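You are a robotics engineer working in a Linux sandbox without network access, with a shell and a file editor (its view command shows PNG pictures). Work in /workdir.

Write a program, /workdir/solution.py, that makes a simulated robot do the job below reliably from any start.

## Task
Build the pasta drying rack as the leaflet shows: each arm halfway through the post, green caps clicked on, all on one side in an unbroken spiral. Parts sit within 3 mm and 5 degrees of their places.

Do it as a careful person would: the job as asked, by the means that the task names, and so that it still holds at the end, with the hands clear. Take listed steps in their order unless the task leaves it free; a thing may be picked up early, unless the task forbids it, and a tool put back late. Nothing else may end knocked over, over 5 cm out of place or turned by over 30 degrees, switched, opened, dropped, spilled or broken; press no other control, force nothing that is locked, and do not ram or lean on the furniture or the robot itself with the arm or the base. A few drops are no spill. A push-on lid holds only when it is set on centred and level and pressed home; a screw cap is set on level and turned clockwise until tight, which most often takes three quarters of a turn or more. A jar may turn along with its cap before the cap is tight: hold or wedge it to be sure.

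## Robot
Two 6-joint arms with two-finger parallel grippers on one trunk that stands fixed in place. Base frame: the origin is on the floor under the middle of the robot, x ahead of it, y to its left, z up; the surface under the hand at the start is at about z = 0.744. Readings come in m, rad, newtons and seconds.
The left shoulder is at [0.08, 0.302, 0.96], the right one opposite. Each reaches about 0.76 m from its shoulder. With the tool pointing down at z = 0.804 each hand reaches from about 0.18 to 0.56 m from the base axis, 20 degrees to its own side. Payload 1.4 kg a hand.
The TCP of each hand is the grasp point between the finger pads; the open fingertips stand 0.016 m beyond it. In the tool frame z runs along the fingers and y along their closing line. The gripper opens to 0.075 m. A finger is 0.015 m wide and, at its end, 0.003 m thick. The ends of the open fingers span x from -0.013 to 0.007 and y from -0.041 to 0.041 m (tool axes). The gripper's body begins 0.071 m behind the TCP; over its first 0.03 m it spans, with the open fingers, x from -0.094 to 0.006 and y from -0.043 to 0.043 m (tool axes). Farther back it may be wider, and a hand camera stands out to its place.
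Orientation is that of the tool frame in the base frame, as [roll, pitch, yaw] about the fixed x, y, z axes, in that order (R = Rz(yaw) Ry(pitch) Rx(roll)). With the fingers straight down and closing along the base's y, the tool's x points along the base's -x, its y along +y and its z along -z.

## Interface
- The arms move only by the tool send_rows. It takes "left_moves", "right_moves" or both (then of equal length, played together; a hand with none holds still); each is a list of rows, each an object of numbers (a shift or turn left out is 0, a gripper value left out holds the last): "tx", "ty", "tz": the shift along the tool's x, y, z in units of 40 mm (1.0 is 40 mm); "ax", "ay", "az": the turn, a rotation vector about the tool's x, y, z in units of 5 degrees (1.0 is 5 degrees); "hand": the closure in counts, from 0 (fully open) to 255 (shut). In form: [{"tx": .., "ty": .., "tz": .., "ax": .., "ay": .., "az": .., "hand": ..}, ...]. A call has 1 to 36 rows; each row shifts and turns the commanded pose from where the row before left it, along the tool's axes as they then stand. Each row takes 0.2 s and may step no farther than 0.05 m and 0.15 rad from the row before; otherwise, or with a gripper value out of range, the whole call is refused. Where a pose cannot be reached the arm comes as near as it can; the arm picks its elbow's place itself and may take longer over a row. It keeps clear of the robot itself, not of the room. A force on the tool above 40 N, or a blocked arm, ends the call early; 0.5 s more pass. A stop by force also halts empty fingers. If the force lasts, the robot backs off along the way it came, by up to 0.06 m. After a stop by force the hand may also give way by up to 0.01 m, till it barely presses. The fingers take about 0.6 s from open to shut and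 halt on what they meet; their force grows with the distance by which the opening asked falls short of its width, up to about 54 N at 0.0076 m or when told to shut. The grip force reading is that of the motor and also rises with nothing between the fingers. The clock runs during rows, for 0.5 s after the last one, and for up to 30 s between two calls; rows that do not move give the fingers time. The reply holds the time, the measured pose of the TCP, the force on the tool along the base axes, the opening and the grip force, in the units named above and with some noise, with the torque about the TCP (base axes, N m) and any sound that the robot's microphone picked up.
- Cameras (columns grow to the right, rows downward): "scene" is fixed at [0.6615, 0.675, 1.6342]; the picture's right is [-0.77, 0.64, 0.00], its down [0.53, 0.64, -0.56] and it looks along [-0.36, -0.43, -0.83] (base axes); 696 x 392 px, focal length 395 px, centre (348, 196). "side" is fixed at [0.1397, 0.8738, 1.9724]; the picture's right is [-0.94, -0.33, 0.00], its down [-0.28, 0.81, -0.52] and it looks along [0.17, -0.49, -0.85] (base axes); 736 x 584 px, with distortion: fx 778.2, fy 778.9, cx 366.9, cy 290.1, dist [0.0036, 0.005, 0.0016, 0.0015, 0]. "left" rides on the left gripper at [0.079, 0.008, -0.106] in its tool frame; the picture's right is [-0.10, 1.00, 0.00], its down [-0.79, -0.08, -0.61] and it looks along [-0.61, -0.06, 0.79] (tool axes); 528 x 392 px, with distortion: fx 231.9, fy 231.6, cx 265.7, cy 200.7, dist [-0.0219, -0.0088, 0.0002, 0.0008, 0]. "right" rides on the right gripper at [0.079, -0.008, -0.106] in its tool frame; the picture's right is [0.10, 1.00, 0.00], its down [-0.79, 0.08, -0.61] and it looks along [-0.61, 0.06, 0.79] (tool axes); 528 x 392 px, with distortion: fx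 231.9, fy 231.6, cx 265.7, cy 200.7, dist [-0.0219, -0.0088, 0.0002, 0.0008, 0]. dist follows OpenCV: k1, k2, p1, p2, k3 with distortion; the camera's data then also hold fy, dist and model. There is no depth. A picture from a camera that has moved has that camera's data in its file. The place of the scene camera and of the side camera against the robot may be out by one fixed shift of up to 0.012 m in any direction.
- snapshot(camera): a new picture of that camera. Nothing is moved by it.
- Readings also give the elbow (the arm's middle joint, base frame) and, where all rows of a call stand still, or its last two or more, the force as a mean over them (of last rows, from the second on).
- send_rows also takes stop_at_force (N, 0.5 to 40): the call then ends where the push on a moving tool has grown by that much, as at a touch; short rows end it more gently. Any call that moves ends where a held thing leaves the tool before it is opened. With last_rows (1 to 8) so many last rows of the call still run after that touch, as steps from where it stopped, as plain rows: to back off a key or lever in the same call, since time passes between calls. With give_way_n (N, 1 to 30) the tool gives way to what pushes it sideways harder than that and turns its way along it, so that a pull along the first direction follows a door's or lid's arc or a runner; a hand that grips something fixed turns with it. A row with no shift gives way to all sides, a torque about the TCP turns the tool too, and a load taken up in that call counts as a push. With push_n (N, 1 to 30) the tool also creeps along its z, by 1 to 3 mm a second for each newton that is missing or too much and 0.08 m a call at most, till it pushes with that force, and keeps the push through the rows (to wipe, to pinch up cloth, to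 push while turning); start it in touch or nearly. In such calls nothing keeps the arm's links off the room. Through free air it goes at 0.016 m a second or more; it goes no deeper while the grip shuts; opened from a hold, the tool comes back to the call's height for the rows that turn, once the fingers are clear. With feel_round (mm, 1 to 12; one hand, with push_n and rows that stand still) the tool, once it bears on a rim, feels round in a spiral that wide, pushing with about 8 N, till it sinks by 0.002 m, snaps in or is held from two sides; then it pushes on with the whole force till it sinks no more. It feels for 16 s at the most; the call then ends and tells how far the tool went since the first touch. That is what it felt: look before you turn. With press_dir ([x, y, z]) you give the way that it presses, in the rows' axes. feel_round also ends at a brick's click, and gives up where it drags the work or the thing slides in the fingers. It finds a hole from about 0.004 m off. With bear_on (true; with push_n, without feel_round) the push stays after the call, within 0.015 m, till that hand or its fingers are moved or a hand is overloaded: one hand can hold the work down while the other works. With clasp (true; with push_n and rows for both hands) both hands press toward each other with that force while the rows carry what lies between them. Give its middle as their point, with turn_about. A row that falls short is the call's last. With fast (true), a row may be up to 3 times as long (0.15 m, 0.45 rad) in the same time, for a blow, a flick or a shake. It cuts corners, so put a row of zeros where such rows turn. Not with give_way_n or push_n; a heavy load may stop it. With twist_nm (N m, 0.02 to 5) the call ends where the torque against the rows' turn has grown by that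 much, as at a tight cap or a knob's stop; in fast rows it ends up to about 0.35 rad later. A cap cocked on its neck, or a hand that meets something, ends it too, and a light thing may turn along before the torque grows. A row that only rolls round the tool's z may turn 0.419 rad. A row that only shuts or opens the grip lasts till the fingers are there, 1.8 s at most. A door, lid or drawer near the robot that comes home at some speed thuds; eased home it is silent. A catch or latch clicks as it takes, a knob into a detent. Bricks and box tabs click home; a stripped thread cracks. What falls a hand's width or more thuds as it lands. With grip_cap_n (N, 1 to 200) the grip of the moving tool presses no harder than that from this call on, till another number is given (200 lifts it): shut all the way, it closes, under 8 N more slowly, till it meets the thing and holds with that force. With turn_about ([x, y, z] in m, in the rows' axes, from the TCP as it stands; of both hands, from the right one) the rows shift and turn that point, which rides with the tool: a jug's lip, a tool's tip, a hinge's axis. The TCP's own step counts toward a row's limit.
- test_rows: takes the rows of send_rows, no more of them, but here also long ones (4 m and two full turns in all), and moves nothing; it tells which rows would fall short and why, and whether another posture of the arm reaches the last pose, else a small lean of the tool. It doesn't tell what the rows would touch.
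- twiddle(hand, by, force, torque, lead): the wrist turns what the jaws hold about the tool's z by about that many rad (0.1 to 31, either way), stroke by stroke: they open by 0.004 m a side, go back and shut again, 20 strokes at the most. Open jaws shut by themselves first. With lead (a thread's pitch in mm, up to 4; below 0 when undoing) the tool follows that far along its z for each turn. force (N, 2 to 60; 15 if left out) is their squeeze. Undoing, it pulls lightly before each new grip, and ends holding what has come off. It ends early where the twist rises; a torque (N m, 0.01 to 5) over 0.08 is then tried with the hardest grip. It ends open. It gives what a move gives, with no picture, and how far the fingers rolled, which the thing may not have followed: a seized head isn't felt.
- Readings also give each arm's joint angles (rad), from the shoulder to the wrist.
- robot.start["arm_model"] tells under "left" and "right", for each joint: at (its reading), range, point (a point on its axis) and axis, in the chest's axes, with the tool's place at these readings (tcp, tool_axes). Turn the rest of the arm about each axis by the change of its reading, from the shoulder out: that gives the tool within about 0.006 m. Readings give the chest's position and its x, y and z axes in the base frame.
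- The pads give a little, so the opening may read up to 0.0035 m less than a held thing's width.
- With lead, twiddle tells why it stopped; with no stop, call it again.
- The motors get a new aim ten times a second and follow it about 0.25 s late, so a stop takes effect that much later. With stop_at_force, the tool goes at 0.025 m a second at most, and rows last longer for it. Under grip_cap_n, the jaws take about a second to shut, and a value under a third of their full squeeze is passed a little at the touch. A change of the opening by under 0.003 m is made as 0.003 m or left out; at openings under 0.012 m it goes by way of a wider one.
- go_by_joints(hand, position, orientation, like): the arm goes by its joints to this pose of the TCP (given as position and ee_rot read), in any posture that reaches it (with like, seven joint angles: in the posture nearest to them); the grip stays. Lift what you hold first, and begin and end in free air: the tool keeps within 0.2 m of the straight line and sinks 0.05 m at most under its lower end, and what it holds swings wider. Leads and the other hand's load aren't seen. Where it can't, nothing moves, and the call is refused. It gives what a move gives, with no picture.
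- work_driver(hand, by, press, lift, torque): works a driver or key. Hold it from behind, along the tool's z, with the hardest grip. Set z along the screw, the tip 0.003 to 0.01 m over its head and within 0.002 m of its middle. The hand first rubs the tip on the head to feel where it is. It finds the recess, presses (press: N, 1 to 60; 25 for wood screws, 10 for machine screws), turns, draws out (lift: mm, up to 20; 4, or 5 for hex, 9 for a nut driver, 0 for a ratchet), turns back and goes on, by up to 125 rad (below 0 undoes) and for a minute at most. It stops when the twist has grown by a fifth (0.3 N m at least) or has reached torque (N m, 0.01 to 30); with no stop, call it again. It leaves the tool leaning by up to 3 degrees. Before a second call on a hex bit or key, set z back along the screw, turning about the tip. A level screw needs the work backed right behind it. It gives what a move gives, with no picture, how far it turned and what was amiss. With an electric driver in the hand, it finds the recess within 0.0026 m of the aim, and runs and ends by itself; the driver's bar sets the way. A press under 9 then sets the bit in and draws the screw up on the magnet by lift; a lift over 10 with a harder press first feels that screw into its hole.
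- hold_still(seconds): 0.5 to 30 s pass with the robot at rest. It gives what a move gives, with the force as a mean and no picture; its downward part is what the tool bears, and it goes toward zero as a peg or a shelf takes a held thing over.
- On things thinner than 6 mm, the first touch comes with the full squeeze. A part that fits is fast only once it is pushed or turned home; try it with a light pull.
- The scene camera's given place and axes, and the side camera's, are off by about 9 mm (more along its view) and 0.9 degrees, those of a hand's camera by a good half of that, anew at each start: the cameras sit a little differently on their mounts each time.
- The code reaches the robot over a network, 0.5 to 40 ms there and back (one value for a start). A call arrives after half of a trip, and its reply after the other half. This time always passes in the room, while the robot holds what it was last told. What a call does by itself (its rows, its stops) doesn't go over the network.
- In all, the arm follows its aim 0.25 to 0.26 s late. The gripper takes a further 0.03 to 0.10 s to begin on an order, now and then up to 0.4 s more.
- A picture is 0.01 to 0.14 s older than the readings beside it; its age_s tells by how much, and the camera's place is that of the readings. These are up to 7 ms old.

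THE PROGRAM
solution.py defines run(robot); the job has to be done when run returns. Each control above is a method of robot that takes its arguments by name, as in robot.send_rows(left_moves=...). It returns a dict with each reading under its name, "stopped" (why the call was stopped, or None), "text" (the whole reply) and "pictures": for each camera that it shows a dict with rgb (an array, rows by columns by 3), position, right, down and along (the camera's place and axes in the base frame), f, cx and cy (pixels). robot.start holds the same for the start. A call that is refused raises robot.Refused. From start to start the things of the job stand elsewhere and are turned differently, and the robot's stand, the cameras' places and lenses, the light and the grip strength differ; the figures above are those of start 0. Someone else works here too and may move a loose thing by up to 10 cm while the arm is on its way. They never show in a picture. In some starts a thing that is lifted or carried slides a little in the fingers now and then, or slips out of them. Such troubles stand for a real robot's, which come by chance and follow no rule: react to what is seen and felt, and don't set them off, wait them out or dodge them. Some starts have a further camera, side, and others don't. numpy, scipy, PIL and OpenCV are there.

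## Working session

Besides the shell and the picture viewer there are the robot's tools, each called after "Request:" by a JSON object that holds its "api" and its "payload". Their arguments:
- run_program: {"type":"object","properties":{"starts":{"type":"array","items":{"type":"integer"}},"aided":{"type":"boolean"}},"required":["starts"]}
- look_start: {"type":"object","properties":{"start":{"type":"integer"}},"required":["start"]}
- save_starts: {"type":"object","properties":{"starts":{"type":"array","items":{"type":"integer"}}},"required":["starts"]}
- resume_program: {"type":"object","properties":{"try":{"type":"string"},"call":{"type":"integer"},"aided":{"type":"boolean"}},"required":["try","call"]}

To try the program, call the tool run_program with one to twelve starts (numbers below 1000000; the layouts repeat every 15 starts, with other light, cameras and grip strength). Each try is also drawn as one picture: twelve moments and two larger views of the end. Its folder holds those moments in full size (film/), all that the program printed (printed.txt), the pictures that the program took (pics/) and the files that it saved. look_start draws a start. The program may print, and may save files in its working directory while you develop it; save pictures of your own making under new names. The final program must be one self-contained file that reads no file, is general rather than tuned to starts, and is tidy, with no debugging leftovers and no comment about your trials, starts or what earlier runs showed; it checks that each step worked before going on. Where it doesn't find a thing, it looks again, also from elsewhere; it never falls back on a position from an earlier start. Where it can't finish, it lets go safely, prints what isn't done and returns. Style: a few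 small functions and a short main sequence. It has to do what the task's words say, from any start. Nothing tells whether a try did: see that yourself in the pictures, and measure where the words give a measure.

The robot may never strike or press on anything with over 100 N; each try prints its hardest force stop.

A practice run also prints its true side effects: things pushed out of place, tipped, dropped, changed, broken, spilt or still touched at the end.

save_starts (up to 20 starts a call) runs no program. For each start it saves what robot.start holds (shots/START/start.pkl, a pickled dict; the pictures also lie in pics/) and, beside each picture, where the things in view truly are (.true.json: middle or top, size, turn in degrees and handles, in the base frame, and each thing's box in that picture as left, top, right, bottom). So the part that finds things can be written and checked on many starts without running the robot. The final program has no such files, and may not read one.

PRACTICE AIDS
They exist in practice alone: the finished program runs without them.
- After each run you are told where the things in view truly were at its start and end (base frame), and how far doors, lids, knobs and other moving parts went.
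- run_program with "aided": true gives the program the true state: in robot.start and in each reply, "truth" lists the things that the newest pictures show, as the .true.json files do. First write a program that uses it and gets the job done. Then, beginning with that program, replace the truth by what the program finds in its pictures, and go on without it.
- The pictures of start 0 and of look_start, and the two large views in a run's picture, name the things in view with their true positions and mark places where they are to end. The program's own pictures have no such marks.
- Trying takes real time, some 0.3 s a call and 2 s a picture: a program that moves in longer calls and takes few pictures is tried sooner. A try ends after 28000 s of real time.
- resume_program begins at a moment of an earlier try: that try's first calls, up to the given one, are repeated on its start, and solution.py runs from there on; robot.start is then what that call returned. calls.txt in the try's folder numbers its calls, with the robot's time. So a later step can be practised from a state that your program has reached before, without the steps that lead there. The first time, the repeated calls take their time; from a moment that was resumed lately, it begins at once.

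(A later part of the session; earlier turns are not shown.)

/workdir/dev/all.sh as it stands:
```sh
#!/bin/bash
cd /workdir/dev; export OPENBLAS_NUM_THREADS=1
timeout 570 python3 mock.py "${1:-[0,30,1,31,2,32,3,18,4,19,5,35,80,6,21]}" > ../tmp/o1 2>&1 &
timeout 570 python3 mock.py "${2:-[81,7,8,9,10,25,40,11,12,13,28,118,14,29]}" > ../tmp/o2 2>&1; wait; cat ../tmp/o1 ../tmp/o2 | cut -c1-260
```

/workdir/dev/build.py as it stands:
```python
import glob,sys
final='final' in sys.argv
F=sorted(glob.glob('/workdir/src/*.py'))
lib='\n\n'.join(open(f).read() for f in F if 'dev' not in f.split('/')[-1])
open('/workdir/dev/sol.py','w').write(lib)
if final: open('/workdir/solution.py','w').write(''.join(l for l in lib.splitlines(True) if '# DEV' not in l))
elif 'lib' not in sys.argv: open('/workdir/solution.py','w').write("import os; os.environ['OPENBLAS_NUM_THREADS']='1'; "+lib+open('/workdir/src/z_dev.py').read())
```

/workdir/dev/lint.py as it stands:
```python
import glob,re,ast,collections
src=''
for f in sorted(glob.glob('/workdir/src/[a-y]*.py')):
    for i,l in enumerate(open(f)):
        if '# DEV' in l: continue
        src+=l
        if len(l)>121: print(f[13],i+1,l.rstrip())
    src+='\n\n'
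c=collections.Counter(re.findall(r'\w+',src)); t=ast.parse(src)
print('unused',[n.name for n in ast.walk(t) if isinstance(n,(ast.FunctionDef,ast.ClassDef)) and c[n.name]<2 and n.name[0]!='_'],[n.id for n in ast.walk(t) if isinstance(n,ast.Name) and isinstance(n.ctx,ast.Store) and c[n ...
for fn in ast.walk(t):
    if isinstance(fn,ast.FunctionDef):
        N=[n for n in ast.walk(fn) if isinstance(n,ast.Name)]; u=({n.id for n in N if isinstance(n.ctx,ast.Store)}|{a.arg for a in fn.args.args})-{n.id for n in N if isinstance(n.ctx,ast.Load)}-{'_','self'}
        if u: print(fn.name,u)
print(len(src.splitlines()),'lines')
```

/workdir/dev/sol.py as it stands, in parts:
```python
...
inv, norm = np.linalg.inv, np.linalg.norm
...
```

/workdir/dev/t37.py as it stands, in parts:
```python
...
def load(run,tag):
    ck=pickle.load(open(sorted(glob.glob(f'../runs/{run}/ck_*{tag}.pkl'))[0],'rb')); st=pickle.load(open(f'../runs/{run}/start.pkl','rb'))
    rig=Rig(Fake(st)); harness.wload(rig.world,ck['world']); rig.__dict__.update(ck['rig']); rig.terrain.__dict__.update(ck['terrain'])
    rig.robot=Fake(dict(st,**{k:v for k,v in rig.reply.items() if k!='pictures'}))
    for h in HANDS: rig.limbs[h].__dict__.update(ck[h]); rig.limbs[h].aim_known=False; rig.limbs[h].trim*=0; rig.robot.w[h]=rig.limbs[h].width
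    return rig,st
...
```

View /workdir/runs/032_start913/film.png

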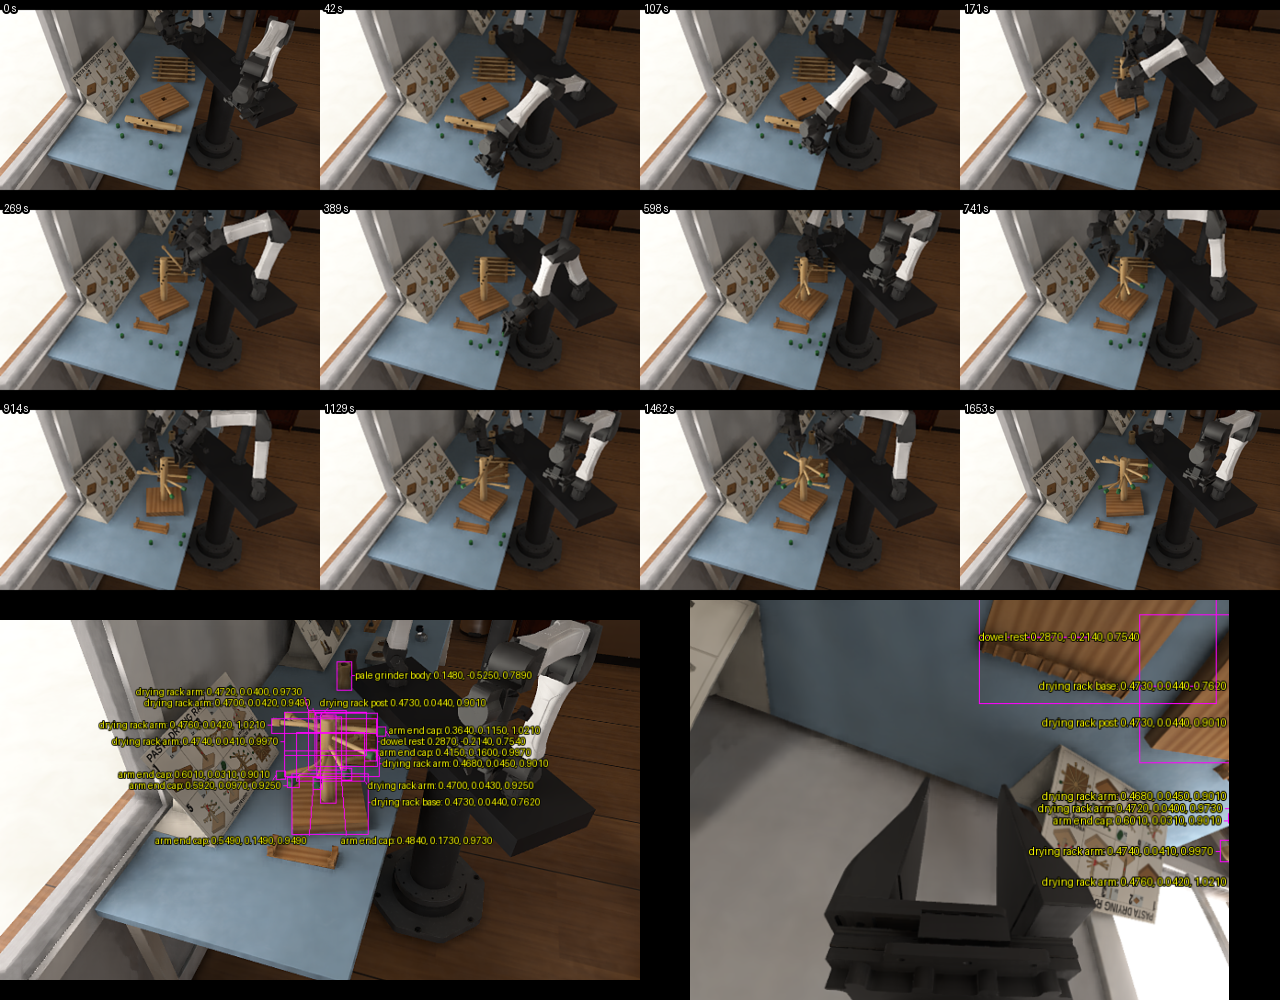

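```bash
cd /workdir && cat > tmp/chk32.py <<'E'
import numpy as np
D={
900:([.432,.128,.765],[.432,.128,.903],160,[[.428,.128,.904],[.428,.126,.928],[.429,.124,.952],[.433,.124,1.0],[.434,.125,1.024],[.431,.123,.976]],[[.547,.185,.928],[.325,.201,1.024],[.561,.122,.904],[.506,.232,.952],[.38,.246,1.0],[.44,.256,.976]]),
901:([.49,-.045,.749],[.49,-.045,.887],160,[[.485,-.045,.888],[.487,-.046,.912],[.487,-.049,.936],[.489,-.049,.96],[.492,-.049,.984],[.494,-.048,1.008]],[[.618,-.052,.888],[.436,.072,.984],[.61,.007,.912],[.5,.084,.96],[.567,.058,.936],[.387,.032,1.008]]),
902:([.522,.037,.761],[.522,.037,.899],160,[[.518,.037,.9],[.52,.036,.924],[.519,.034,.948],[.522,.033,.972],[.524,.032,.996],[.526,.034,1.02]],[[.642,.09,.924],[.533,.166,.972],[.464,.151,.996],[.597,.142,.948],[.418,.112,1.02],[.651,.023,.9]]),
903:([.52,.014,.76],[.52,.014,.898],158,[[.515,.014,.899],[.517,.013,.923],[.518,.012,.947],[.519,.009,.971],[.521,.01,.995],[.523,.011,1.019]],[[.641,.062,.923],[.602,.115,.947],[.536,.141,.971],[.417,.09,1.019],[.647,-.005,.899],[.466,.132,.995]]),
904:([.498,.08,.748],[.498,.08,.887],161,[[.493,.08,.887],[.496,.078,.911],[.497,.077,.935],[.498,.075,.959],[.501,.075,.983],[.502,.077,1.007]],[[.57,.188,.935],[.626,.066,.887],[.389,.149,1.007],[.506,.208,.959],[.615,.138,.911],[.442,.195,.983]]),
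905:([.521,.005,.765],[.521,.005,.904],159,[[.519,.006,.905],[.519,.004,.929],[.519,.003,.953],[.521,.002,.977],[.523,.002,1.001],[.525,.003,1.025]],[[.6,.109,.953],[.465,.122,1.001],[.651,-.012,.905],[.537,.134,.977],[.642,.055,.929],[.415,.079,1.025]]),
906:([.525,.042,.758],[.525,.042,.897],158,[[.523,.042,.898],[.523,.041,.922],[.522,.038,.946],[.525,.037,.97],[.527,.037,.994],[.527,.04,1.018]],[[.472,.159,.994],[.655,.031,.898],[.538,.169,.97],[.423,.123,1.018],[.604,.143,.946],[.646,.093,.922]]),
907:([.504,-.031,.753],[.504,-.031,.892],161,[[.501,-.031,.893],[.501,-.032,.917],[.502,-.034,.941],[.505,-.035,.965],[.506,-.035,.989],[.508,-.034,1.013]],[[.446,.084,.989],[.621,.026,.917],[.634,-.035,.893],[.4,.043,1.013],[.579,.074,.941],[.511,.098,.965]]),
908:([.529,.032,.762],[.529,.032,.9],160,[[.526,.032,.901],[.526,.03,.925],[.527,.028,.949],[.529,.029,.973],[.531,.027,.997],[.533,.029,1.021]],[[.544,.161,.973],[.658,.015,.901],[.649,.083,.925],[.422,.102,1.021],[.473,.147,.997],[.607,.135,.949]]),
910:([.498,-.012,.76],[.498,-.012,.898],159,[[.493,-.011,.899],[.5,-.015,.995],[.495,-.013,.923],[.496,-.014,.947],[.501,-.014,1.019],[.497,-.015,.971]],[[.618,.037,.923],[.578,.091,.947],[.395,.066,1.019],[.514,.117,.971],[.441,.105,.995],[.626,-.022,.899]]),
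911:([.48,-.062,.759],[.48,-.062,.897],160,[[.476,-.061,.898],[.477,-.062,.922],[.478,-.064,.946],[.483,-.064,1.018],[.48,-.065,.97],[.482,-.066,.994]],[[.377,.016,1.018],[.558,.042,.946],[.493,.067,.97],[.423,.053,.994],[.598,-.006,.922],[.609,-.072,.898]]),
913:([.473,.044,.762],[.473,.044,.901],161,[[.47,.043,.925],[.468,.045,.901],[.47,.042,.949],[.472,.04,.973],[.474,.041,.997],[.476,.042,1.021]],[[.601,.031,.901],[.592,.097,.925],[.364,.115,1.021],[.484,.173,.973],[.549,.149,.949],[.415,.16,.997]]),
}
np.set_printoptions(precision=1,suppress=True,linewidth=200)
for s,(b,p,yaw,A,C) in D.items():
    p=np.array(p);A=np.array(sorted(A,key=lambda a:a[2]))-p;C=np.array(sorted(C,key=lambda a:a[2]))-p
    u=C[:,:2]/np.linalg.norm(C[:,:2],axis=1)[:,None]
    ang=np.degrees(np.arctan2(u[:,1],u[:,0]))
    print(s,'post dz',round((p[2]-b[2])*1e3),'arm',-(A[:,:2]*u).sum(1)*1e3,'cap r',np.linalg.norm(C[:,:2],axis=1)*1e3,'cap-arm',np.linalg.norm(C-A,axis=1)*1e3,'ang',ang-(yaw-165)-30*np.arange(6))
E
python3 tmp/chk32.py; grep -n "def off_centre" -A8 src/*.py; grep -n "ARM_END\b.*=" src/*.py | head -3
```

```text
900 post dz 138 arm [4.  4.5 5.  5.1 4.1 3.3] cap r [129.1 128.4 127.6 128.2 128.9 129.5] cap-arm [133.1 132.8 132.6 133.3 133.  132.9] ang [ 2.3  1.4 -0.4  1.4 -1.2  0.7]
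901 post dz 138 arm [5.  3.2 5.  4.1 4.5 5. ] cap r [128.2 130.8 128.6 129.4 128.9 128.6] cap-arm [133.2 133.9 133.6 133.5 133.3 133.6] ang [ 1.9 -1.6 -1.8  0.6 -0.2 -1.8]
902 post dz 138 arm [4.  2.2 4.2 4.  5.4 5. ] cap r [129.8 131.2 129.  129.5 127.9 128.2] cap-arm [133.7 133.4 133.2 133.5 133.3 133.2] ang [-1.2 -1.2 -0.5  0.1  2.  -0.8]
903 post dz 138 arm [4.9 3.2 2.8 5.1 4.1 4.2] cap r [128.4 130.2 130.1 128.  129.8 128. ] cap-arm [133.4 133.3 132.9 133.1 133.8 132.2] ang [-1.5 -1.4 -2.1 -0.2  1.6  0.6]
904 post dz 139 arm [5.  2.7 3.1 5.  5.8 5. ] cap r [128.8 130.6 129.8 128.2 127.9 129. ] cap-arm [133.7 133.3 132.9 133.2 133.7 134. ] ang [-2.2  0.4  0.3  0.4 -0.   1.7]
905 post dz 139 arm [2.1 2.2 2.8 3.  3.6 4.4] cap r [131.1 130.9 130.6 130.  129.7 129.3] cap-arm [133.2 133.2 133.4 133.  133.3 133.7] ang [-1.5 -1.5 -1.2 -1.1  1.6  1.1]
906 post dz 139 arm [2.  2.2 5.  5.  5.4 2.8] cap r [130.5 131.3 128.2 127.7 128.4 130.2] cap-arm [132.5 133.5 133.2 132.6 133.8 133.1] ang [ 2.2 -0.1 -1.   1.2  1.4 -1.5]
907 post dz 139 arm [3.  3.1 3.6 3.9 4.5 5. ] cap r [130.1 130.1 129.  129.2 128.8 127.6] cap-arm [133.1 133.3 132.6 133.1 133.3 132.6] ang [ 2.2 -0.  -1.5  0.9  0.8 -1.4]
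908 post dz 138 arm [3.  3.5 4.4 3.  5.4 5. ] cap r [130.1 130.4 129.2 129.9 127.9 127.9] cap-arm [133.1 133.9 133.6 132.8 133.3 132.9] ang [-2.5 -2.  -2.1 -1.6  1.   1.8]
910 post dz 138 arm [5.1 3.2 2.8 3.1 3.6 3.6] cap r [128.4 129.6 130.4 130.  130.1 129.2] cap-arm [133.5 132.8 133.2 133.1 133.7 132.8] ang [ 1.5 -1.8 -1.8 -1.1  2.  -1.1]
911 post dz 138 arm [4.1 2.7 2.8 3.  4.5 3.6] cap r [129.4 130.6 130.  129.7 128.4 129.2] cap-arm [133.5 133.3 132.8 132.6 132.8 132.8] ang [ 0.6  0.4 -1.9 -0.8  1.4 -2.1]
913 post dz 139 arm [5.1 3.1 3.4 4.1 3.1 3.6] cap r [128.7 130.3 129.6 129.5 129.7 130.1] cap-arm [133.7 133.4 133.  133.5 132.8 133.7] ang [-1.8 -2.  -1.9 -0.9  0.6  0.9]
src/k_arms.py:30:def off_centre(world, arm):
src/k_arms.py-31-    """How far an arm has gone beyond the middle of its hole."""
src/k_arms.py-32-    return offset(world["post"] @ world.frames[arm].seat[1], world[arm])[2]
src/k_arms.py-33-
src/k_arms.py-34-
src/k_arms.py-35-def slide_arm(rig, hand, camera):
src/k_arms.py-36-    """Slides the held arm to near the middle of its hole. Friction rocks the post, so it is led a little downhill."""
src/k_arms.py-37-    world, arm = rig.world, rig.held(hand)
src/k_arms.py-38-    level = unit(world[arm][:3, 2] * (X + Y))
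src/b_shapes.py:59:ARM_RADIUS, ARM_TIP, ARM_END = 6, 132, 140
src/b_shapes.py:115:             rod(CAP_RADIUS, -ARM_END, 2 * CAP_HALF - ARM_END, (2, 1))], WOOD, weight=0.22)
```

```bash
cd /workdir && ls . shots/0 shots/0/pics start0 start0/pics | head -70 && python3 -c "
import json
d=json.load(open('shots/0/pics/'+[f for f in __import__('os').listdir('shots/0/pics') if 'scene.true' in f][0]))
print(json.dumps(d)[:2500])"; sed -n 50,125p src/b_shapes.py
```

```text
.:
__pycache__
dev
pics
runs
shots
solution.py
src
start0
tmp

shots/0:
pics
start.pkl

shots/0/pics:
000_left.json
000_left.png
000_left.true.json
000_right.json
000_right.png
000_right.true.json
000_scene.json
000_scene.png
000_scene.true.json
000_side.json
000_side.png
000_side.true.json

start0:
pics

start0/pics:
000_left.json
000_left.png
000_right.json
000_right.png
000_scene.json
000_scene.png
000_side.json
000_side.png
{"time_s": 0.0, "things": [{"name": "drying rack base", "centre": [0.411, 0.176, 0.762], "size": [0.2, 0.2, 0.036], "yaw": -17.0, "tilt": 0, "foot_top_z": [0.744, 0.78], "box": [247, 173, 345, 257]}, {"name": "drying rack post", "centre": [0.414, 0.342, 0.777], "size": [0.038, 0.038, 0.295], "yaw": -95.0, "tilt": 90, "foot_top_z": [0.757, 0.796], "box": [277, 216, 385, 291]}, {"name": "drying rack arm", "centre": [0.377, -0.06, 0.764], "size": [0.02, 0.02, 0.272], "yaw": -76.0, "tilt": 90, "foot_top_z": [0.753, 0.774], "box": [221, 120, 290, 180]}, {"name": "drying rack arm", "centre": [0.388, -0.104, 0.764], "size": [0.02, 0.02, 0.272], "yaw": -76.0, "tilt": 90, "foot_top_z": [0.753, 0.774], "box": [210, 113, 279, 173]}, {"name": "drying rack arm", "centre": [0.398, -0.147, 0.764], "size": [0.02, 0.02, 0.272], "yaw": -76.0, "tilt": 90, "foot_top_z": [0.753, 0.774], "box": [199, 107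, 269, 165]}, {"name": "drying rack arm", "centre": [0.409, -0.192, 0.764], "size": [0.02, 0.02, 0.272], "yaw": -76.0, "tilt": 90, "foot_top_z": [0.753, 0.774], "box": [188, 101, 258, 158]}, {"name": "drying rack arm", "centre": [0.419, -0.235, 0.764], "size": [0.02, 0.02, 0.272], "yaw": -76.0, "tilt": 90, "foot_top_z": [0.753, 0.774], "box": [178, 96, 248, 150]}, {"name": "drying rack arm", "centre": [0.43, -0.278, 0.764], "size": [0.02, 0.02, 0.272], "yaw": -76.0, "tilt": 90, "foot_top_z": [0.753, 0.774], "box": [168, 90, 238, 143]}, {"name": "arm end cap", "centre": [0.418, 0.414, 0.755], "size": [0.02, 0.02, 0.022], "yaw": -100.0, "tilt": 0, "foot_top_z": [0.744, 0.766], "box": [348, 273, 356, 283]}, {"name": "arm end cap", "centre": [0.322, 0.543, 0.755], "size": [0.02, 0.02, 0.022], "yaw": -92.0, "tilt": 0, "foot_top_z": [0.744, 0.766], "box": [414, 288, 424, 299]}, {"name": "arm end cap", "centre": [0.532, 0.529, 0.755], "size": [0.02, 0.02, 0.022], "yaw": 78.0, "tilt": 0, "foot_top_z": [0.744, 0.766], "box": [341, 343, 350, 355]}, {"name": "arm end cap", "centre": [0.436, 0.46, 0.755], "size": [0.02, 0.02, 0.022], "yaw": -40.0, "tilt": 0, "foot_top_z": [0.744, 0.766], "box": [354, 291, 363, 303]}, {"name": "arm end cap", "centre": [0.492, 0.413, 0.755], "size": [0.02, 0.02, 0.022], "yaw": -110.0, "tilt": 0, "foot_top_z": [0.744, 0.766], "box": [322, 291, 331, 302]}, {"name": "arm end cap", "centre": [0.568, 0.252, 0.755], "size": [0.02, 0.02, 0.022], "yaw": 35.0, "tilt": 0, "foot_top_z": [0.744, 0.766], "box": [256, 261, 266, 272]}, {"name": "post rest", "centre": [0.424
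               for r, z in rings for a in np.arange(sides) * 2 * np.pi / sides]
    return Solid(np.array(corners) @ np.array(axes) + centre, spacing)


# Sizes in mm. The base's frame lies on its top, the post's at its shoulder, an arm's in the middle
# of the finished arm (z toward the bare tip) and a cap's in its middle (z toward the closed end).
BASE_HALF, BASE_THICK, SOCKET_HALF = 100, 36, 12.5
POST_RADIUS, POST_TOP, TENON_HALF, TENON_LENGTH = 19, 269, 12, 26
HOLE_RADIUS, HOLE_HEIGHTS, HOLE_TURNS = 6.5, 122 + 24 * np.arange(6), np.arange(15, 180, 30) * DEG
ARM_RADIUS, ARM_TIP, ARM_END = 6, 132, 140
CAP_RADIUS, CAP_HALF = 10, 11


def socket_rim():
    return np.array([[(SOCKET_HALF * side + s * np.cross(Z, side)) * MM, Z, -side]
                     for side in (X, Y, -X, -Y) for s in np.linspace(-11, 11, 15)])


def hole_rims():
    rims = []
    for height, turn in zip(HOLE_HEIGHTS, HOLE_TURNS):
        for end, a in itertools.product((0, np.pi), np.arange(24) * np.pi / 12):
            y, z = HOLE_RADIUS * np.cos(a), HOLE_RADIUS * np.sin(a)
            surface = np.array([np.sqrt(POST_RADIUS**2 - y**2), y, 0])
            rim = [(surface + (height + z) * Z) * MM, unit(surface), -unit(np.array([0, y, z]))]
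            rims.append(apply(pose(turn=(turn + end) * Z), rim))
    return np.array(rims)


class Shape:
    """A thing's convex pieces, its material, the rims of its holes, its weight and its roughly known pieces."""

    def __init__(self, solids, material=None, rims=np.zeros((0, 3, 3)), weight=0.0, rough=()):
        self.exact, self.solids = solids, [*solids, *rough]
        self.material, self.rims, self.weight = material, rims, weight
        points = np.vstack([s.corners for s in self.solids] + [s.edges[:, 0] for s in self.solids])
        self.points = points[np.unique(np.round(points / (7 * MM)), axis=0, return_index=True)[1]]
        self.centre = (points.min(0) + points.max(0)) / 2
        self.radius = norm(points - self.centre, axis=1).max()

    def outline(self, eye):
        facing = np.sum(unit(eye - self.rims[:, 0]) * self.rims[:, 1], axis=1) > 0.4
        return np.vstack([s.outline(eye) for s in self.exact] + [self.rims[facing]])


def finger(side, sections):
    """A finger whose pad lies in the plane y = 0, from sections (z, x from, x to, thickness)."""
    rings = [[[x, side * y, z] for x in (x0, x1) for y in (0, thick)] for z, x0, x1, thick in sections]
    pieces = [Solid(a + b, 2) for a, b in zip(rings, rings[1:])]
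    return Shape(pieces[:-1], BLACK, rough=pieces[-1:])


def cradle(half_length, half_width, height):
    """A plate with a ledge at each end, on which rods lie ready."""
    across, ledge = (-half_width, half_width), np.array([half_length - 16, half_length])
    plate = box((-half_length, half_length), across, (0, 3), 6)
    return Shape([plate, box(-ledge, across, (3, height), 6), box(ledge, across, (3, height), 6)])


WOOD, GREEN, BLACK, BLUE = range(4)
BASE = Shape([box((-BASE_HALF, BASE_HALF), (-BASE_HALF, BASE_HALF), (-BASE_THICK, 0))], WOOD, socket_rim())
POST = Shape([rod(POST_RADIUS, 0, POST_TOP, (0, 2)),
              box((-TENON_HALF, TENON_HALF), (-TENON_HALF, TENON_HALF), (-TENON_LENGTH, 1))],
             WOOD, hole_rims(), weight=1.8)
ARM = Shape([rod(ARM_RADIUS, -ARM_TIP, ARM_TIP, (0, 1)),
             rod(CAP_RADIUS, -ARM_END, 2 * CAP_HALF - ARM_END, (2, 1))], WOOD, weight=0.22)
CAP = Shape([rod(CAP_RADIUS, -CAP_HALF, CAP_HALF, (1, 2))], GREEN)
POST_REST, ARM_REST = cradle(90, 27, 33), cradle(95, 126, 20)
TRUNK = Shape([box((-150, 160), (-430, 430), (700, 855), 20), box((-150, 115), (-380, 380), (855, 890), 20),
               rod(35, 890, 1600, sides=8, spacing=20)])
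FINGER_SECTIONS = (16, -6, 5, 2.9), (3, -18, 6, 4.4), (-12, -28, 6.5, 6.8), (-50, -52, 7, 22), (-71, -94, 7, 27)
FINGERS = {side: finger(side, FINGER_SECTIONS) for side in (-1, 1)}
PALM = Shape([box((-94, 6), (-45, 45), (-92, -71), 8), rod(31, -200, -85, sides=10, spacing=8, centre=(-44, 0, 0)),
              box((-100, -70), (-18, 18), (-125, -85), 8), box((-20, 66), (-12, 12), (-124, -110), 8),
              box((-20, 6), (-45, 45), (-71, -54), 8)])
PINCH = np.array([-0.002, 0, 0.007])
```

```bash
cd /workdir; ls pics | head; ls runs/032_start905/film; ls runs/032_start905/pics | tail -12
```

```text
00_0s.png
01_41s.png
02_92s.png
03_171s.png
04_259s.png
05_403s.png
06_583s.png
07_722s.png
08_893s.png
09_1160s.png
10_1331s.png
11_1460s.png
989_left.json
989_left.png
994_scene.json
994_scene.png
995_side.json
995_side.png
996_left.json
996_left.png
997_right.json
997_right.png
999_left.json
999_left.png
```

```bash
cd /workdir && cat src/g_rig.py src/h_survey.py
```

```text
# ---------------------------------------------------------------- moving and looking

ARMS, CAPS = [f"arm {k}" for k in range(6)], [f"cap {k}" for k in range(6)]
PLAY_ON_REST = spread((0.3, 0.5, 2.5), (0.3, 0.1, 0.1))
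EMPTY = 0.006


def rows_between(A, B):
    """The fewest rows that lead from one tool pose to another."""
    count = int((norm(offset(A, B).reshape(2, 3), axis=1) / [0.049, 0.148]).max()) + 1
    stations = [between(A, B, share) for share in np.linspace(0, 1, count + 1)]
    steps = [offset(A, B) / np.repeat([0.04, 5 * DEG], 3) for A, B in zip(stations, stations[1:])]
    return [dict(zip(("tx", "ty", "tz", "ax", "ay", "az"), step.tolist())) for step in steps]


def paced(hand, path, speed):
    """Joint angles, one set for each row, along a finely divided path; it starts and ends gently."""
    tools = [link_poses(FOOT[hand], q)[-1] for q in path]
    steps = np.array([norm(offset(A, B).reshape(2, 3), axis=1) for A, B in zip(tools, tools[1:])])
    done = np.r_[0, np.cumsum((steps / [0.2 * speed, 0.62 * speed]).max(1) + 1e-6)]
    index = np.arange(1, int(done[-1] + min(done[-1], 2)) + 2)
    share = np.cumsum(np.minimum(np.minimum(index, index[::-1]), 3))
    return np.array([np.interp(done[-1] * share / share[-1], done, angles) for angles in np.transpose(path)]).T


def viewpoints(limb, target, axis, distances, pitches, earlier):
    """Tool poses that aim the camera at a point of a rod; first come those across any earlier views, else the rod."""
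    views = []
    for distance, yaw, pitch, aside in itertools.product(distances, range(-140, 141, 20), pitches, (-25, 0, 25)):
        gaze = tool_pose(target, yaw * DEG, pitch * DEG) @ pose(-distance * Z)
        T = gaze @ pose(turn=aside * DEG * X) @ pose(turn=16 * DEG * Y) @ pose(-limb.mount[:3, 3])
        q = limb.angles(T)
        if leeway(q) > 0.08:
            rays = [(tool @ limb.mount)[:3, 3] - target for tool in (T, *earlier)]
            knowledge = sum((np.eye(3) - np.outer(unit(ray), unit(ray))) / (ray @ ray) for ray in rays)
            doubt, endwise = np.sqrt(np.trace(inv(knowledge + 3 * np.eye(3)))), 0 if earlier else gaze[:3, 2] @ axis
            views.append((doubt + 0.05 * span(q, limb.q) + 0.0004 * abs(aside) + 0.2 * endwise ** 2, T))
    return [T for _, T in sorted(views, key=lambda view: view[0])]


class Rig:
    """The robot, together with what it knows of itself and of the things on the table."""

    def __init__(self, robot):
        self.robot, self.reply, self.world, self.terrain = robot, robot.start, World(), Terrain()
        self.casts, self.limbs, self.threaded, self.taken_from = {}, {}, {}, {}
        self.spot, self.clicked, self.setbacks, self.doubtful, self.fallen = None, False, 0, set(), set()
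        for camera, data in robot.start["pictures"].items():
            self.casts[camera], given = colour_cast(data), Picture(camera, data).given_pose
            if camera in HANDS:
                self.limbs[camera] = Limb(self.world, camera, tool_reading(robot.start, camera), given)
            else:
                self.world.put(camera + " camera", None, given, spread(10, 0.7))
        self.world.put("trunk", None, pose(), shape=TRUNK)
        self.world.put("table", None, pose(0.742 * Z), spread(8 * Z, 0))
        for name, shape in {"base": BASE, "post": POST, "post rest": POST_REST, "arm rest": ARM_REST,
                            **dict.fromkeys(CAPS, CAP)}.items():
            self.world.put(name, "table", NOWHERE, shape=shape)
        for i, name in enumerate(ARMS):
            place = pose(np.array([0, 45 * (2.5 - i), 20]) * MM) @ LYING
            self.world.put(name, "arm rest", place, PLAY_ON_REST, ARM)
            self.world.seat(name, "arm rest", place, PLAY_ON_REST)

    def held(self, hand):
        return next(iter(self.world.on(hand)), None)

    def take_in(self, reply):
        self.reply = reply
        self.clicked |= "snap" in reply["text"] or "click" in reply["text"]
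        for hand, limb in self.limbs.items():
            limb.width = reply[hand + "_grip_width"]
            limb.follow(tool_reading(reply, hand))

    def reset_aim(self, hand):
        """Rows count from the motors' last aim; where that is in doubt, it is set to where the arm is."""
        limb = self.limbs[hand]
        limb.aim, limb.aim_known, limb.push = tool_reading(self.reply, hand), True, TOUCHING
        with contextlib.suppress(self.robot.Refused):
            self.take_in(self.robot.go_by_joints(hand=hand, position=list(self.reply[hand + "_position"]),
                                                 orientation=list(self.reply[hand + "_ee_rot"])))

    def send(self, rows):
        """Plays the rows of one hand or both."""
        try:
            self.take_in(self.robot.send_rows(**{hand + "_moves": rows[hand] for hand in rows}))
        except self.robot.Refused as refusal:
            for hand in rows:
                self.limbs[hand].aim_known = False
            raise Setback(refusal) from refusal
        for hand in rows:
            self.limbs[hand].aim_known &= not self.reply["stopped"] and "out of reach" not in self.reply["text"]
        for hand, limb in self.limbs.items():
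            if (name := self.held(hand)) and limb.width < EMPTY:
                self.release(name)
                limb.aim_known = False
                self.lose(name)
                raise Setback(f"{name} slipped out of the {hand} hand")
        if self.reply["stopped"]:
            raise Setback("an arm was stopped on its way")

    def release(self, name):
        """Takes in that a thing is left to its seat or to the table."""
        seat = self.world.frames[name].seat
        self.world.attach(name, seat[0] if seat else "table")
        self.world.unsettle([name], 1.5)

    def lose(self, name):
        """Takes in that a thing may have fallen, unless it has a seat."""
        self.doubtful.add(name)
        if not self.world.frames[name].seat:
            self.fallen.add(name)
            self.world.put(name, "table", NOWHERE)

    def drive(self, aims):
        """Sends the motors of one arm or both through these sets of angles."""
        rows = {}
        for hand, angles in aims.items():
            tools = [self.limbs[hand].aim] + [link_poses(FOOT[hand], q)[-1] for q in angles]
            rows[hand], self.limbs[hand].aim = sum(map(rows_between, tools, tools[1:]), []), tools[-1]
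        count = max(map(len, rows.values()))
        for first in range(0, count, 36):
            self.send({hand: (rows[hand] + [{}] * count)[first:min(first + 36, count)] for hand in rows})

    def follow(self, paths, pushes):
        """Drives along paths of joint angles; a hand with a push bears on something."""
        for hand in paths:
            if not self.limbs[hand].aim_known:
                self.reset_aim(hand)
        self.drive({hand: self.limbs[hand].aims(path, pushes.get(hand)) for hand, path in paths.items()})
        for hand in paths:
            limb = self.limbs[hand]
            if limb.lag() > (0.07 if pushes.get(hand) else 0.025):
                limb.aim_known = False
                raise Setback(f"the {hand} arm did not get where it was sent")
            if not pushes.get(hand):
                limb.learn_drift()

    def space(self, hand, **options):
        return Space(self.limbs[hand], self.terrain, **options)

    def travel(self, hand, T):
        """Brings the tool to a pose by a way that keeps clear of everything."""
        limb = self.limbs[hand]
        route, limb.refuge = self.space(hand).route(limb.angles(T)), None
        limb.aim_known &= span(limb.q, limb.wanted) < 0.01
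        if span(route[0], route[-1]) > 0.008:
            rows = [paced(hand, np.linspace(a, b, 20), 0.21) for a, b in zip(route, route[1:])]
            self.follow({hand: np.vstack(rows)}, {})
        limb.refuge = T

    def glide(self, hand, *poses, speed=0.08, push=None):
        """Moves the tool through these poses on straight lines."""
        self.follow({hand: paced(hand, self.limbs[hand].line(poses), speed)}, {hand: push})

    def settle(self, hand, T, place, tolerance):
        """Nudges the tool toward T until its miss at a place, in mm along that place's axes, is small; gives it."""
        for attempt in range(10):
            miss = offset(place, self.world[hand] @ inv(T) @ place)[:3] / MM
            LOG('   settle', hand, miss)  # DEV
            if norm(miss / tolerance) < 1 + attempt / 8:
                break
            self.glide(hand, T)
        return norm(miss)

    def grip(self, hand, width):
        """Opens or shuts the fingers; gives the opening that they come to."""
        closure = {"hand": float(np.clip(255 * (1 - width / 0.075), 0, 255))}
        self.limbs[hand].shut = width == 0
        self.send({hand: [closure, closure]})
        return self.limbs[hand].width

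    def picture(self, camera):
        picture = Picture(camera, self.robot.snapshot(camera=camera)["pictures"][camera], self.casts[camera])
        if camera in HANDS:
            self.limbs[camera].sight(picture)
        return picture

    def check(self, camera, names, moved=1.0, if_in_view=False):
        """Fits all parts to a new picture. The named ones, which may have moved by so many mm, must show."""
        world, picture = self.world, self.picture(camera)
        if if_in_view:
            names = [name for name in names if len(Outline(world, picture, [name]).pixels) >= 10]
        world.unsettle(names, moved)
        shares = fit(world, picture, world.parts())
        for name in names:
            if shares.get(name, 0) < 0.5 and not fit_nearby(world, picture, name):
                self.doubtful.add(name)
                raise Setback(name + " did not show where expected")
        return picture

    def viewpoint(self, hand, name, points, distances=(0.18, 0.23, 0.3), pitches=(0, 20, 40, 58, 74),
                  earlier=(), reserved=()):
        """A tool pose in which a hand's camera sees these points of a rod, keeping out of the reserved bodies."""
        points, space = apply(self.world[name], points), self.space(hand, reserved=reserved)
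        others = self.world.copy()
        others.put(hand + " foot", None, NOWHERE)
        for part in others.parts(name):
            others.frames[part].shape = None
        for T in viewpoints(self.limbs[hand], points.mean(0), self.world[name][:3, 2], distances, pitches, earlier):
            others.put(hand, None, T)
            camera = others[hand + " camera"]
            x, y, z = apply(inv(camera), points).T
            framed = (np.abs(x) < 0.95 * z) & (np.abs(y) < 0.72 * z)
            if framed.all() and not others.hidden(camera[:3, 3], points).any() and space.merit(T) > 0.012:
                return T
        raise NoWay(f"the {hand} hand gets no view of {name}")

    def look_from(self, hand, *subject, **options):
        """Takes a hand to its best viewpoint and gives that."""
        view = self.viewpoint(hand, *subject, **options)
        self.travel(hand, view)
        return view

    def cross_views(self, hand, *subject, **options):
        """Two viewpoints that together tell where a rod is; the second sees it from the side."""
        side = self.viewpoint(hand, *subject, **options)
        return self.viewpoint(hand, *subject, earlier=[side], **options), side
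# ---------------------------------------------------------------- the survey

AS_LAID_OUT = {"arm rest": functools.partial(level_guesses, all_round(pose(), 2)),
               "base": functools.partial(level_guesses, all_round(pose(BASE_THICK * MM * Z), 4)),
               "post": functools.partial(level_guesses, lying(POST, 33, 90)),
               **dict.fromkeys(CAPS, functools.partial(cap_guesses, [STANDING]))}
CAP_STANCES = [STANDING, STANDING @ pose(turn=np.pi * X), *all_round(ON_ITS_SIDE, 18)]
SIDE = {LEFT: 1, RIGHT: -1}
PARKING = [(20, 0.23, 1.06, 76), (25, 0.33, 1.1, 50), (25, 0.37, 1.1, 60)]
LOOKOUTS = [(0, 0.27, 1.08, 72), (-25, 0.4, 1.1, 60), (10, 0.42, 1.08, 62), (-40, 0.3, 1.04, 80),
            (30, 0.28, 1.04, 80), (-10, 0.48, 1.02, 66)]


def lookout(hand, outward, reach, height, pitch):
    """A tool pose high over the table, turned outward from straight ahead."""
    yaw = SIDE[hand] * outward * DEG
    at = FOOT[hand][:3, 3] * (X + Y) + [reach * np.cos(yaw), reach * np.sin(yaw), height]
    return tool_pose(at, yaw, pitch * DEG)


def park(rig, *hands):
    """Takes hands out of the way, to the first place that has room for them and what they hold."""
    for hand in hands:
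        space, places = rig.space(hand), [lookout(hand, *place) for place in PARKING + LOOKOUTS]
        rig.travel(hand, next((T for T in places if space.merit(T) > 0.003), places[0]))


def missing(world, names):
    return [name for name in names if world[name][0, 3] < -1]


def need(world, names):
    if missing(world, names):
        raise Setback("not found: " + ", ".join(missing(world, names)))


def at_hand(world, names):
    """Those of some like parts whose places are known; there has to be one."""
    known = [name for name in names if not missing(world, [name])]
    need(world, known or names)
    return known


def loose_things(rig):
    """The things that are neither held nor built in, each with a function that guesses where it may have got to."""
    anyhow = {**AS_LAID_OUT,
              **dict.fromkeys(["post", *ARMS], functools.partial(rod_guesses, rig.terrain, rig.taken_from)),
              **dict.fromkeys(CAPS, functools.partial(cap_guesses, [STANDING, *all_round(ON_ITS_SIDE, 5)]))}
    return {name: guesses for name, guesses in anyhow.items()
            if rig.world.frames[name].parent in ("table", "arm rest") and rig.world.parts(name)}


def review(rig, picture, shares, name, guesses):
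    """Forgets a thing that is plainly not where it was, and seeks a better place for one that shows only poorly."""
    world, parts = rig.world, rig.world.parts(name)
    share = np.median([shares.get(part, 1) + 0.1 * marks_shown(world, picture, part) for part in parts])
    steep = unit(world[picture.camera][:3, 3] - world[name][:3, 3])[2] > 0.6
    if share < 0.4 and steep and in_view(world, picture, parts[0]) > 0.7:
        LOG('   forget', name)  # DEV
        world.put(name, "table", NOWHERE)
    elif share < 0.92 and name in rig.doubtful.difference(CAPS, missing(world, [name])):
        second = world.copy()
        found = find(second, picture, name, guesses, max(share + 0.05, 0.78), rig.taken_from.get(name))
        if found and not agree(world[parts[-1]], second[parts[-1]], 0.1):
            LOG('   flip', name, share, 1)  # DEV
            world.become(second)


def review_slide(world, picture, shares, arm):
    """Takes in that a threaded arm has slid along its hole, if it shows better and no less of it shows that way."""
    before = min(shares.get(part, 1) for part in world.parts(arm))
    share, slid = slid_to_fit(world, picture, arm, 40)
    as_much = share * in_view(slid, picture, arm) > 0.9 * before * in_view(world, picture, arm)
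    if as_much and share > max(before + 0.1, 0.7):
        LOG('   slid', arm, share, offset(world[arm], slid[arm])[2] / MM)  # DEV
        world.become(slid)


def agree(A, B, length):
    """Whether two poses have the same z axis, so far to either side."""
    return all(norm(apply(A - B, end * length * Z)) < 0.015 for end in (-1, 1))


def study(rig, picture, wanted):
    """Sets a picture's camera by the things already known, then looks in it for the missing ones."""
    world = rig.world
    shares = fit(world, picture, world.parts())
    camera_set = max(shares.values(), default=0) >= 0.5
    for name in filter(world.parts, wanted if camera_set else ()):
        review(rig, picture, shares, name, wanted[name])
    for cap, double in itertools.combinations(CAPS, 2):
        if double in wanted and agree(world[cap], world[double], 0):
            world.put(double, "table", NOWHERE)
    for name in missing(world, wanted):
        if name not in world.on("arm rest") + missing(world, CAPS)[1:]:
            rig.doubtful.add(name)
            needed = 0.75 if name in ARMS else 0.7
            camera_set |= find(world, picture, name, wanted[name], needed, rig.taken_from.get(name))
    if "post" in rig.taken_from and missing(world, ["post"]):
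        find_post_in_socket(world, picture)
    if shares.get("post", 0) >= 0.5 and not rig.threaded and world.frames["post"].parent not in HANDS:
        roll_post_to_its_holes(world, picture)
    if camera_set:
        for arm in rig.threaded.values():
            if rig.doubtful.intersection(world.parts(arm)):
                review_slide(world, picture, shares, arm)
        rig.terrain.add(world, picture)


def survey(rig, wanted, least_views=0):
    """Looks from more and more places until the wanted things are found."""
    park(rig, *HANDS)
    for camera in sorted(rig.casts, key=lambda camera: (camera in HANDS, camera)):
        study(rig, rig.picture(camera), wanted)
    for count, (place, hand) in enumerate(itertools.product(LOOKOUTS, HANDS)):
        if count >= least_views and not missing(rig.world, wanted):
            return
        if rig.space(hand).merit(lookout(hand, *place)) > 0.01:
            rig.travel(hand, lookout(hand, *place))
            study(rig, rig.picture(hand), wanted)


def close_views(rig, name, points, distances):
    """Pictures of a thing from two sides and from above, taken by the nearer hand as far as it can."""
    views = []
    for hand in sorted(HANDS, key=lambda hand: norm(rig.world[name][:3, 3] - FOOT[hand][:3, 3])):
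        with contextlib.suppress(NoWay):
            for pitches in [(40, 55), (40, 55), (70, 85)][len(views):]:
                views.append(rig.look_from(hand, name, points, distances, pitches, views))
                yield rig.picture(hand)
        park(rig, hand)


def examine_cap(rig, cap):
    """Finds out whether a cap stands, as is likely unless it has fallen, or is upside down or lies, and which way."""
    world, doubt, scores = rig.world, spread((6, 6, 1.5), 7 * Z), np.zeros(len(CAP_STANCES))
    spot = pose(world.frames[cap].local[:3, 3] - CAP_HALF * MM * Z)
    for picture in close_views(rig, cap, [0 * Z], (0.16, 0.19, 0.24, 0.3)):
        fit(world, picture, [name for name in world.parts() if name not in rig.doubtful])
        scores += [try_guess(world.copy(), picture, cap, spot, stance, doubt) - 0.4 for stance in CAP_STANCES]
        scores[0] += 0.03 if cap in rig.fallen else 0.13
        LOG('   stance', cap, scores.argmax(), np.int32(scores * 100))  # DEV
    world.put(cap, "table", spot @ CAP_STANCES[scores.argmax()] if scores.max() >= 0 else NOWHERE)
    world.loosen(cap, doubt / 2, about=pose(world[cap][:3, 3]))


def examine_rod(rig, name):
    """Finds out just how a rod lies, and forgets it if it does not show from close by."""
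    world, middle, score = rig.world, rig.world.frames[name].shape.centre, 0
    for picture in close_views(rig, name, [middle - 0.12 * Z, middle + 0.12 * Z], (0.24, 0.3)):
        world.loosen(name, spread(3, 1))
        study(rig, picture, {name: loose_things(rig)[name]})
        score += fit(world.copy(), picture, [name]).get(name, 0) - 0.65
        LOG('   rod', name, round(score, 2))  # DEV
    if score < 0:
        rig.lose(name)


def still_threaded(rig, arm):
    """Whether the pictures that show the post also show an arm in it; while that is in doubt, closer ones are taken."""
    world, score, closer = rig.world, 0, close_views(rig, arm, [-0.12 * Z, 0.12 * Z], (0.24, 0.3))
    for picture in itertools.chain(map(rig.picture, rig.casts), closer):
        if fit(world, picture, world.parts()).get("post", 0) >= 0.5 and in_view(world, picture, arm) > 0.5:
            score += slid_to_fit(world, picture, arm, 40)[0] - 0.5
            LOG('   threaded', arm, round(score, 2))  # DEV
        if score > 0.55:
            break
    return score >= 0


def look_again(rig, least_views=0):
    """Finds whatever has fallen or been moved, and looks closely at how it lies."""
    world = rig.world
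    world.unsettle(set(world.parts("table")) - set(missing(world, world.parts())), 2)
    rig.doubtful.add("base")
    survey(rig, loose_things(rig), least_views)
    for k, arm in list(rig.threaded.items()):
        if arm in rig.doubtful and not world.on(arm) and not still_threaded(rig, arm):
            world.frames[rig.threaded.pop(k)].seat = None
            rig.lose(arm)
            survey(rig, loose_things(rig))
    for name in sorted(rig.doubtful):
        if name != "base" and name in world.on("table") and not missing(world, [name]):
            park(rig, *HANDS)
            (examine_cap if name in CAPS else examine_rod)(rig, name)
        rig.doubtful.remove(name)
    need(world, ["base", "post"])
```

```bash
cd /workdir && grep -n "except\|suppress" src/[i-l]_*.py; echo; grep -n "raise " src/[a-m]_*.py | cut -c1-170
```

```text
src/i_handling.py:254:    except NoWay:
src/j_post.py:100:    except NoWay:
src/k_arms.py:61:    with contextlib.suppress(NoWay):
src/k_arms.py:91:        with contextlib.suppress(NoWay):
src/k_arms.py:117:        with contextlib.suppress(NoWay):
src/k_arms.py:182:        with contextlib.suppress(NoWay):
src/k_arms.py:256:    except NoWay:
src/l_caps.py:113:    with contextlib.suppress(NoWay):
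src/l_caps.py:132:        with contextlib.suppress(NoWay):
src/l_caps.py:216:            with contextlib.suppress(NoWay):

src/d_armmodel.py:89:            raise Setback(f"the {self.hand} arm cannot reach that far")
src/f_plan.py:85:            raise NoWay(f"the {self.limb.hand} arm has no room where it is to go")
src/f_plan.py:110:        raise Setback(f"the {self.limb.hand} arm finds no clear way")
src/g_rig.py:89:            raise Setback(refusal) from refusal
src/g_rig.py:97:                raise Setback(f"{name} slipped out of the {hand} hand")
src/g_rig.py:99:            raise Setback("an arm was stopped on its way")
src/g_rig.py:134:                raise Setback(f"the {hand} arm did not get where it was sent")
src/g_rig.py:188:                raise Setback(name + " did not show where expected")
src/g_rig.py:206:        raise NoWay(f"the {hand} hand gets no view of {name}")
src/h_survey.py:34:        raise Setback("not found: " + ", ".join(missing(world, names)))
src/i_handling.py:22:        raise NoWay("no way to " + what)
src/i_handling.py:77:            raise Setback(name + " has moved")
src/i_handling.py:85:        raise Setback(f"the {hand} fingers did not get hold of {name}")
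src/i_handling.py:161:    raise Setback(f"{name} and {target} did not go together")
src/j_post.py:131:    raise Setback("the post did not go home")
src/j_post.py:149:        raise Setback("the post is not in the base")
src/k_arms.py:55:    raise Setback(arm + " is stuck in the post")
src/k_arms.py:95:        raise NoWay("no way to hold " + arm)
src/k_arms.py:124:        raise NoWay("no way to turn the rack")
src/k_arms.py:169:    raise Setback("the rack did not turn")
src/k_arms.py:276:    raise NoWay(f"no way to hold {arm} for threading")
src/k_arms.py:299:        raise Setback(arm + " is stuck in the mouth of its hole")
src/l_caps.py:84:        raise Setback(cap + " did not click on")
src/l_caps.py:136:        raise NoWay("no way to put down " + cap)
src/m_main.py:81:        raise Setback("not all arms showed halfway through with their caps on")
src/m_main.py:124:    raise Setback(reason)
```

```bash
cd /workdir && dev/e <<'E'
sub('m', '''def persist(rig, step, *args):
    """Does a step; after a setback it looks round and tries again."""''', '''def title(step, *args):
    return " ".join([*step.__name__.split("_"), *map(str, args)])


def persist(rig, step, *args):
    """Does a step; after a setback, which it reports, it looks round and tries again."""''')
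sub('m', '''            reason = setback
''', '''            print(f"Setback at {title(step, *args)}: {setback}.")
            reason = setback
''')
sub('m', '''", ".join(" ".join([*step.__name__.split("_"), *map(str, args)]) for step, *args in to_do))''', '''", ".join(itertools.starmap(title, to_do)))''')
E
python3 dev/lint.py; bash dev/all.sh "[2]" "[13]"; python3 dev/build.py final && cp solution.py tmp/final_033.py && diff tmp/final_032.py solution.py
```

```text
unused ['run'] []
2694 lines
2 OK t 884 n 426 cpu 53 [515  30  15 195] [(0, 106)] [-59, 40, -130, -93, 40] rake 0 over [] moved 3 low []
13 OK t 832 n 402 cpu 51 [455 180  12 200] [(0, 68)] [-21, 41, -130, -46, 40] rake 0 over [] moved 1 low []
2644a2645,2648
> def title(step, *args):
>     return " ".join([*step.__name__.split("_"), *map(str, args)])
> 
> 
2646c2650
<     """Does a step; after a setback it looks round and tries again."""
---
>     """Does a step; after a setback, which it reports, it looks round and tries again."""
2654a2659
>             print(f"Setback at {title(step, *args)}: {setback}.")
2686c2691
<         print("Not done:", ", ".join(" ".join([*step.__name__.split("_"), *map(str, args)]) for step, *args in to_do))
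---
>         print("Not done:", ", ".join(itertools.starmap(title, to_do)))
```

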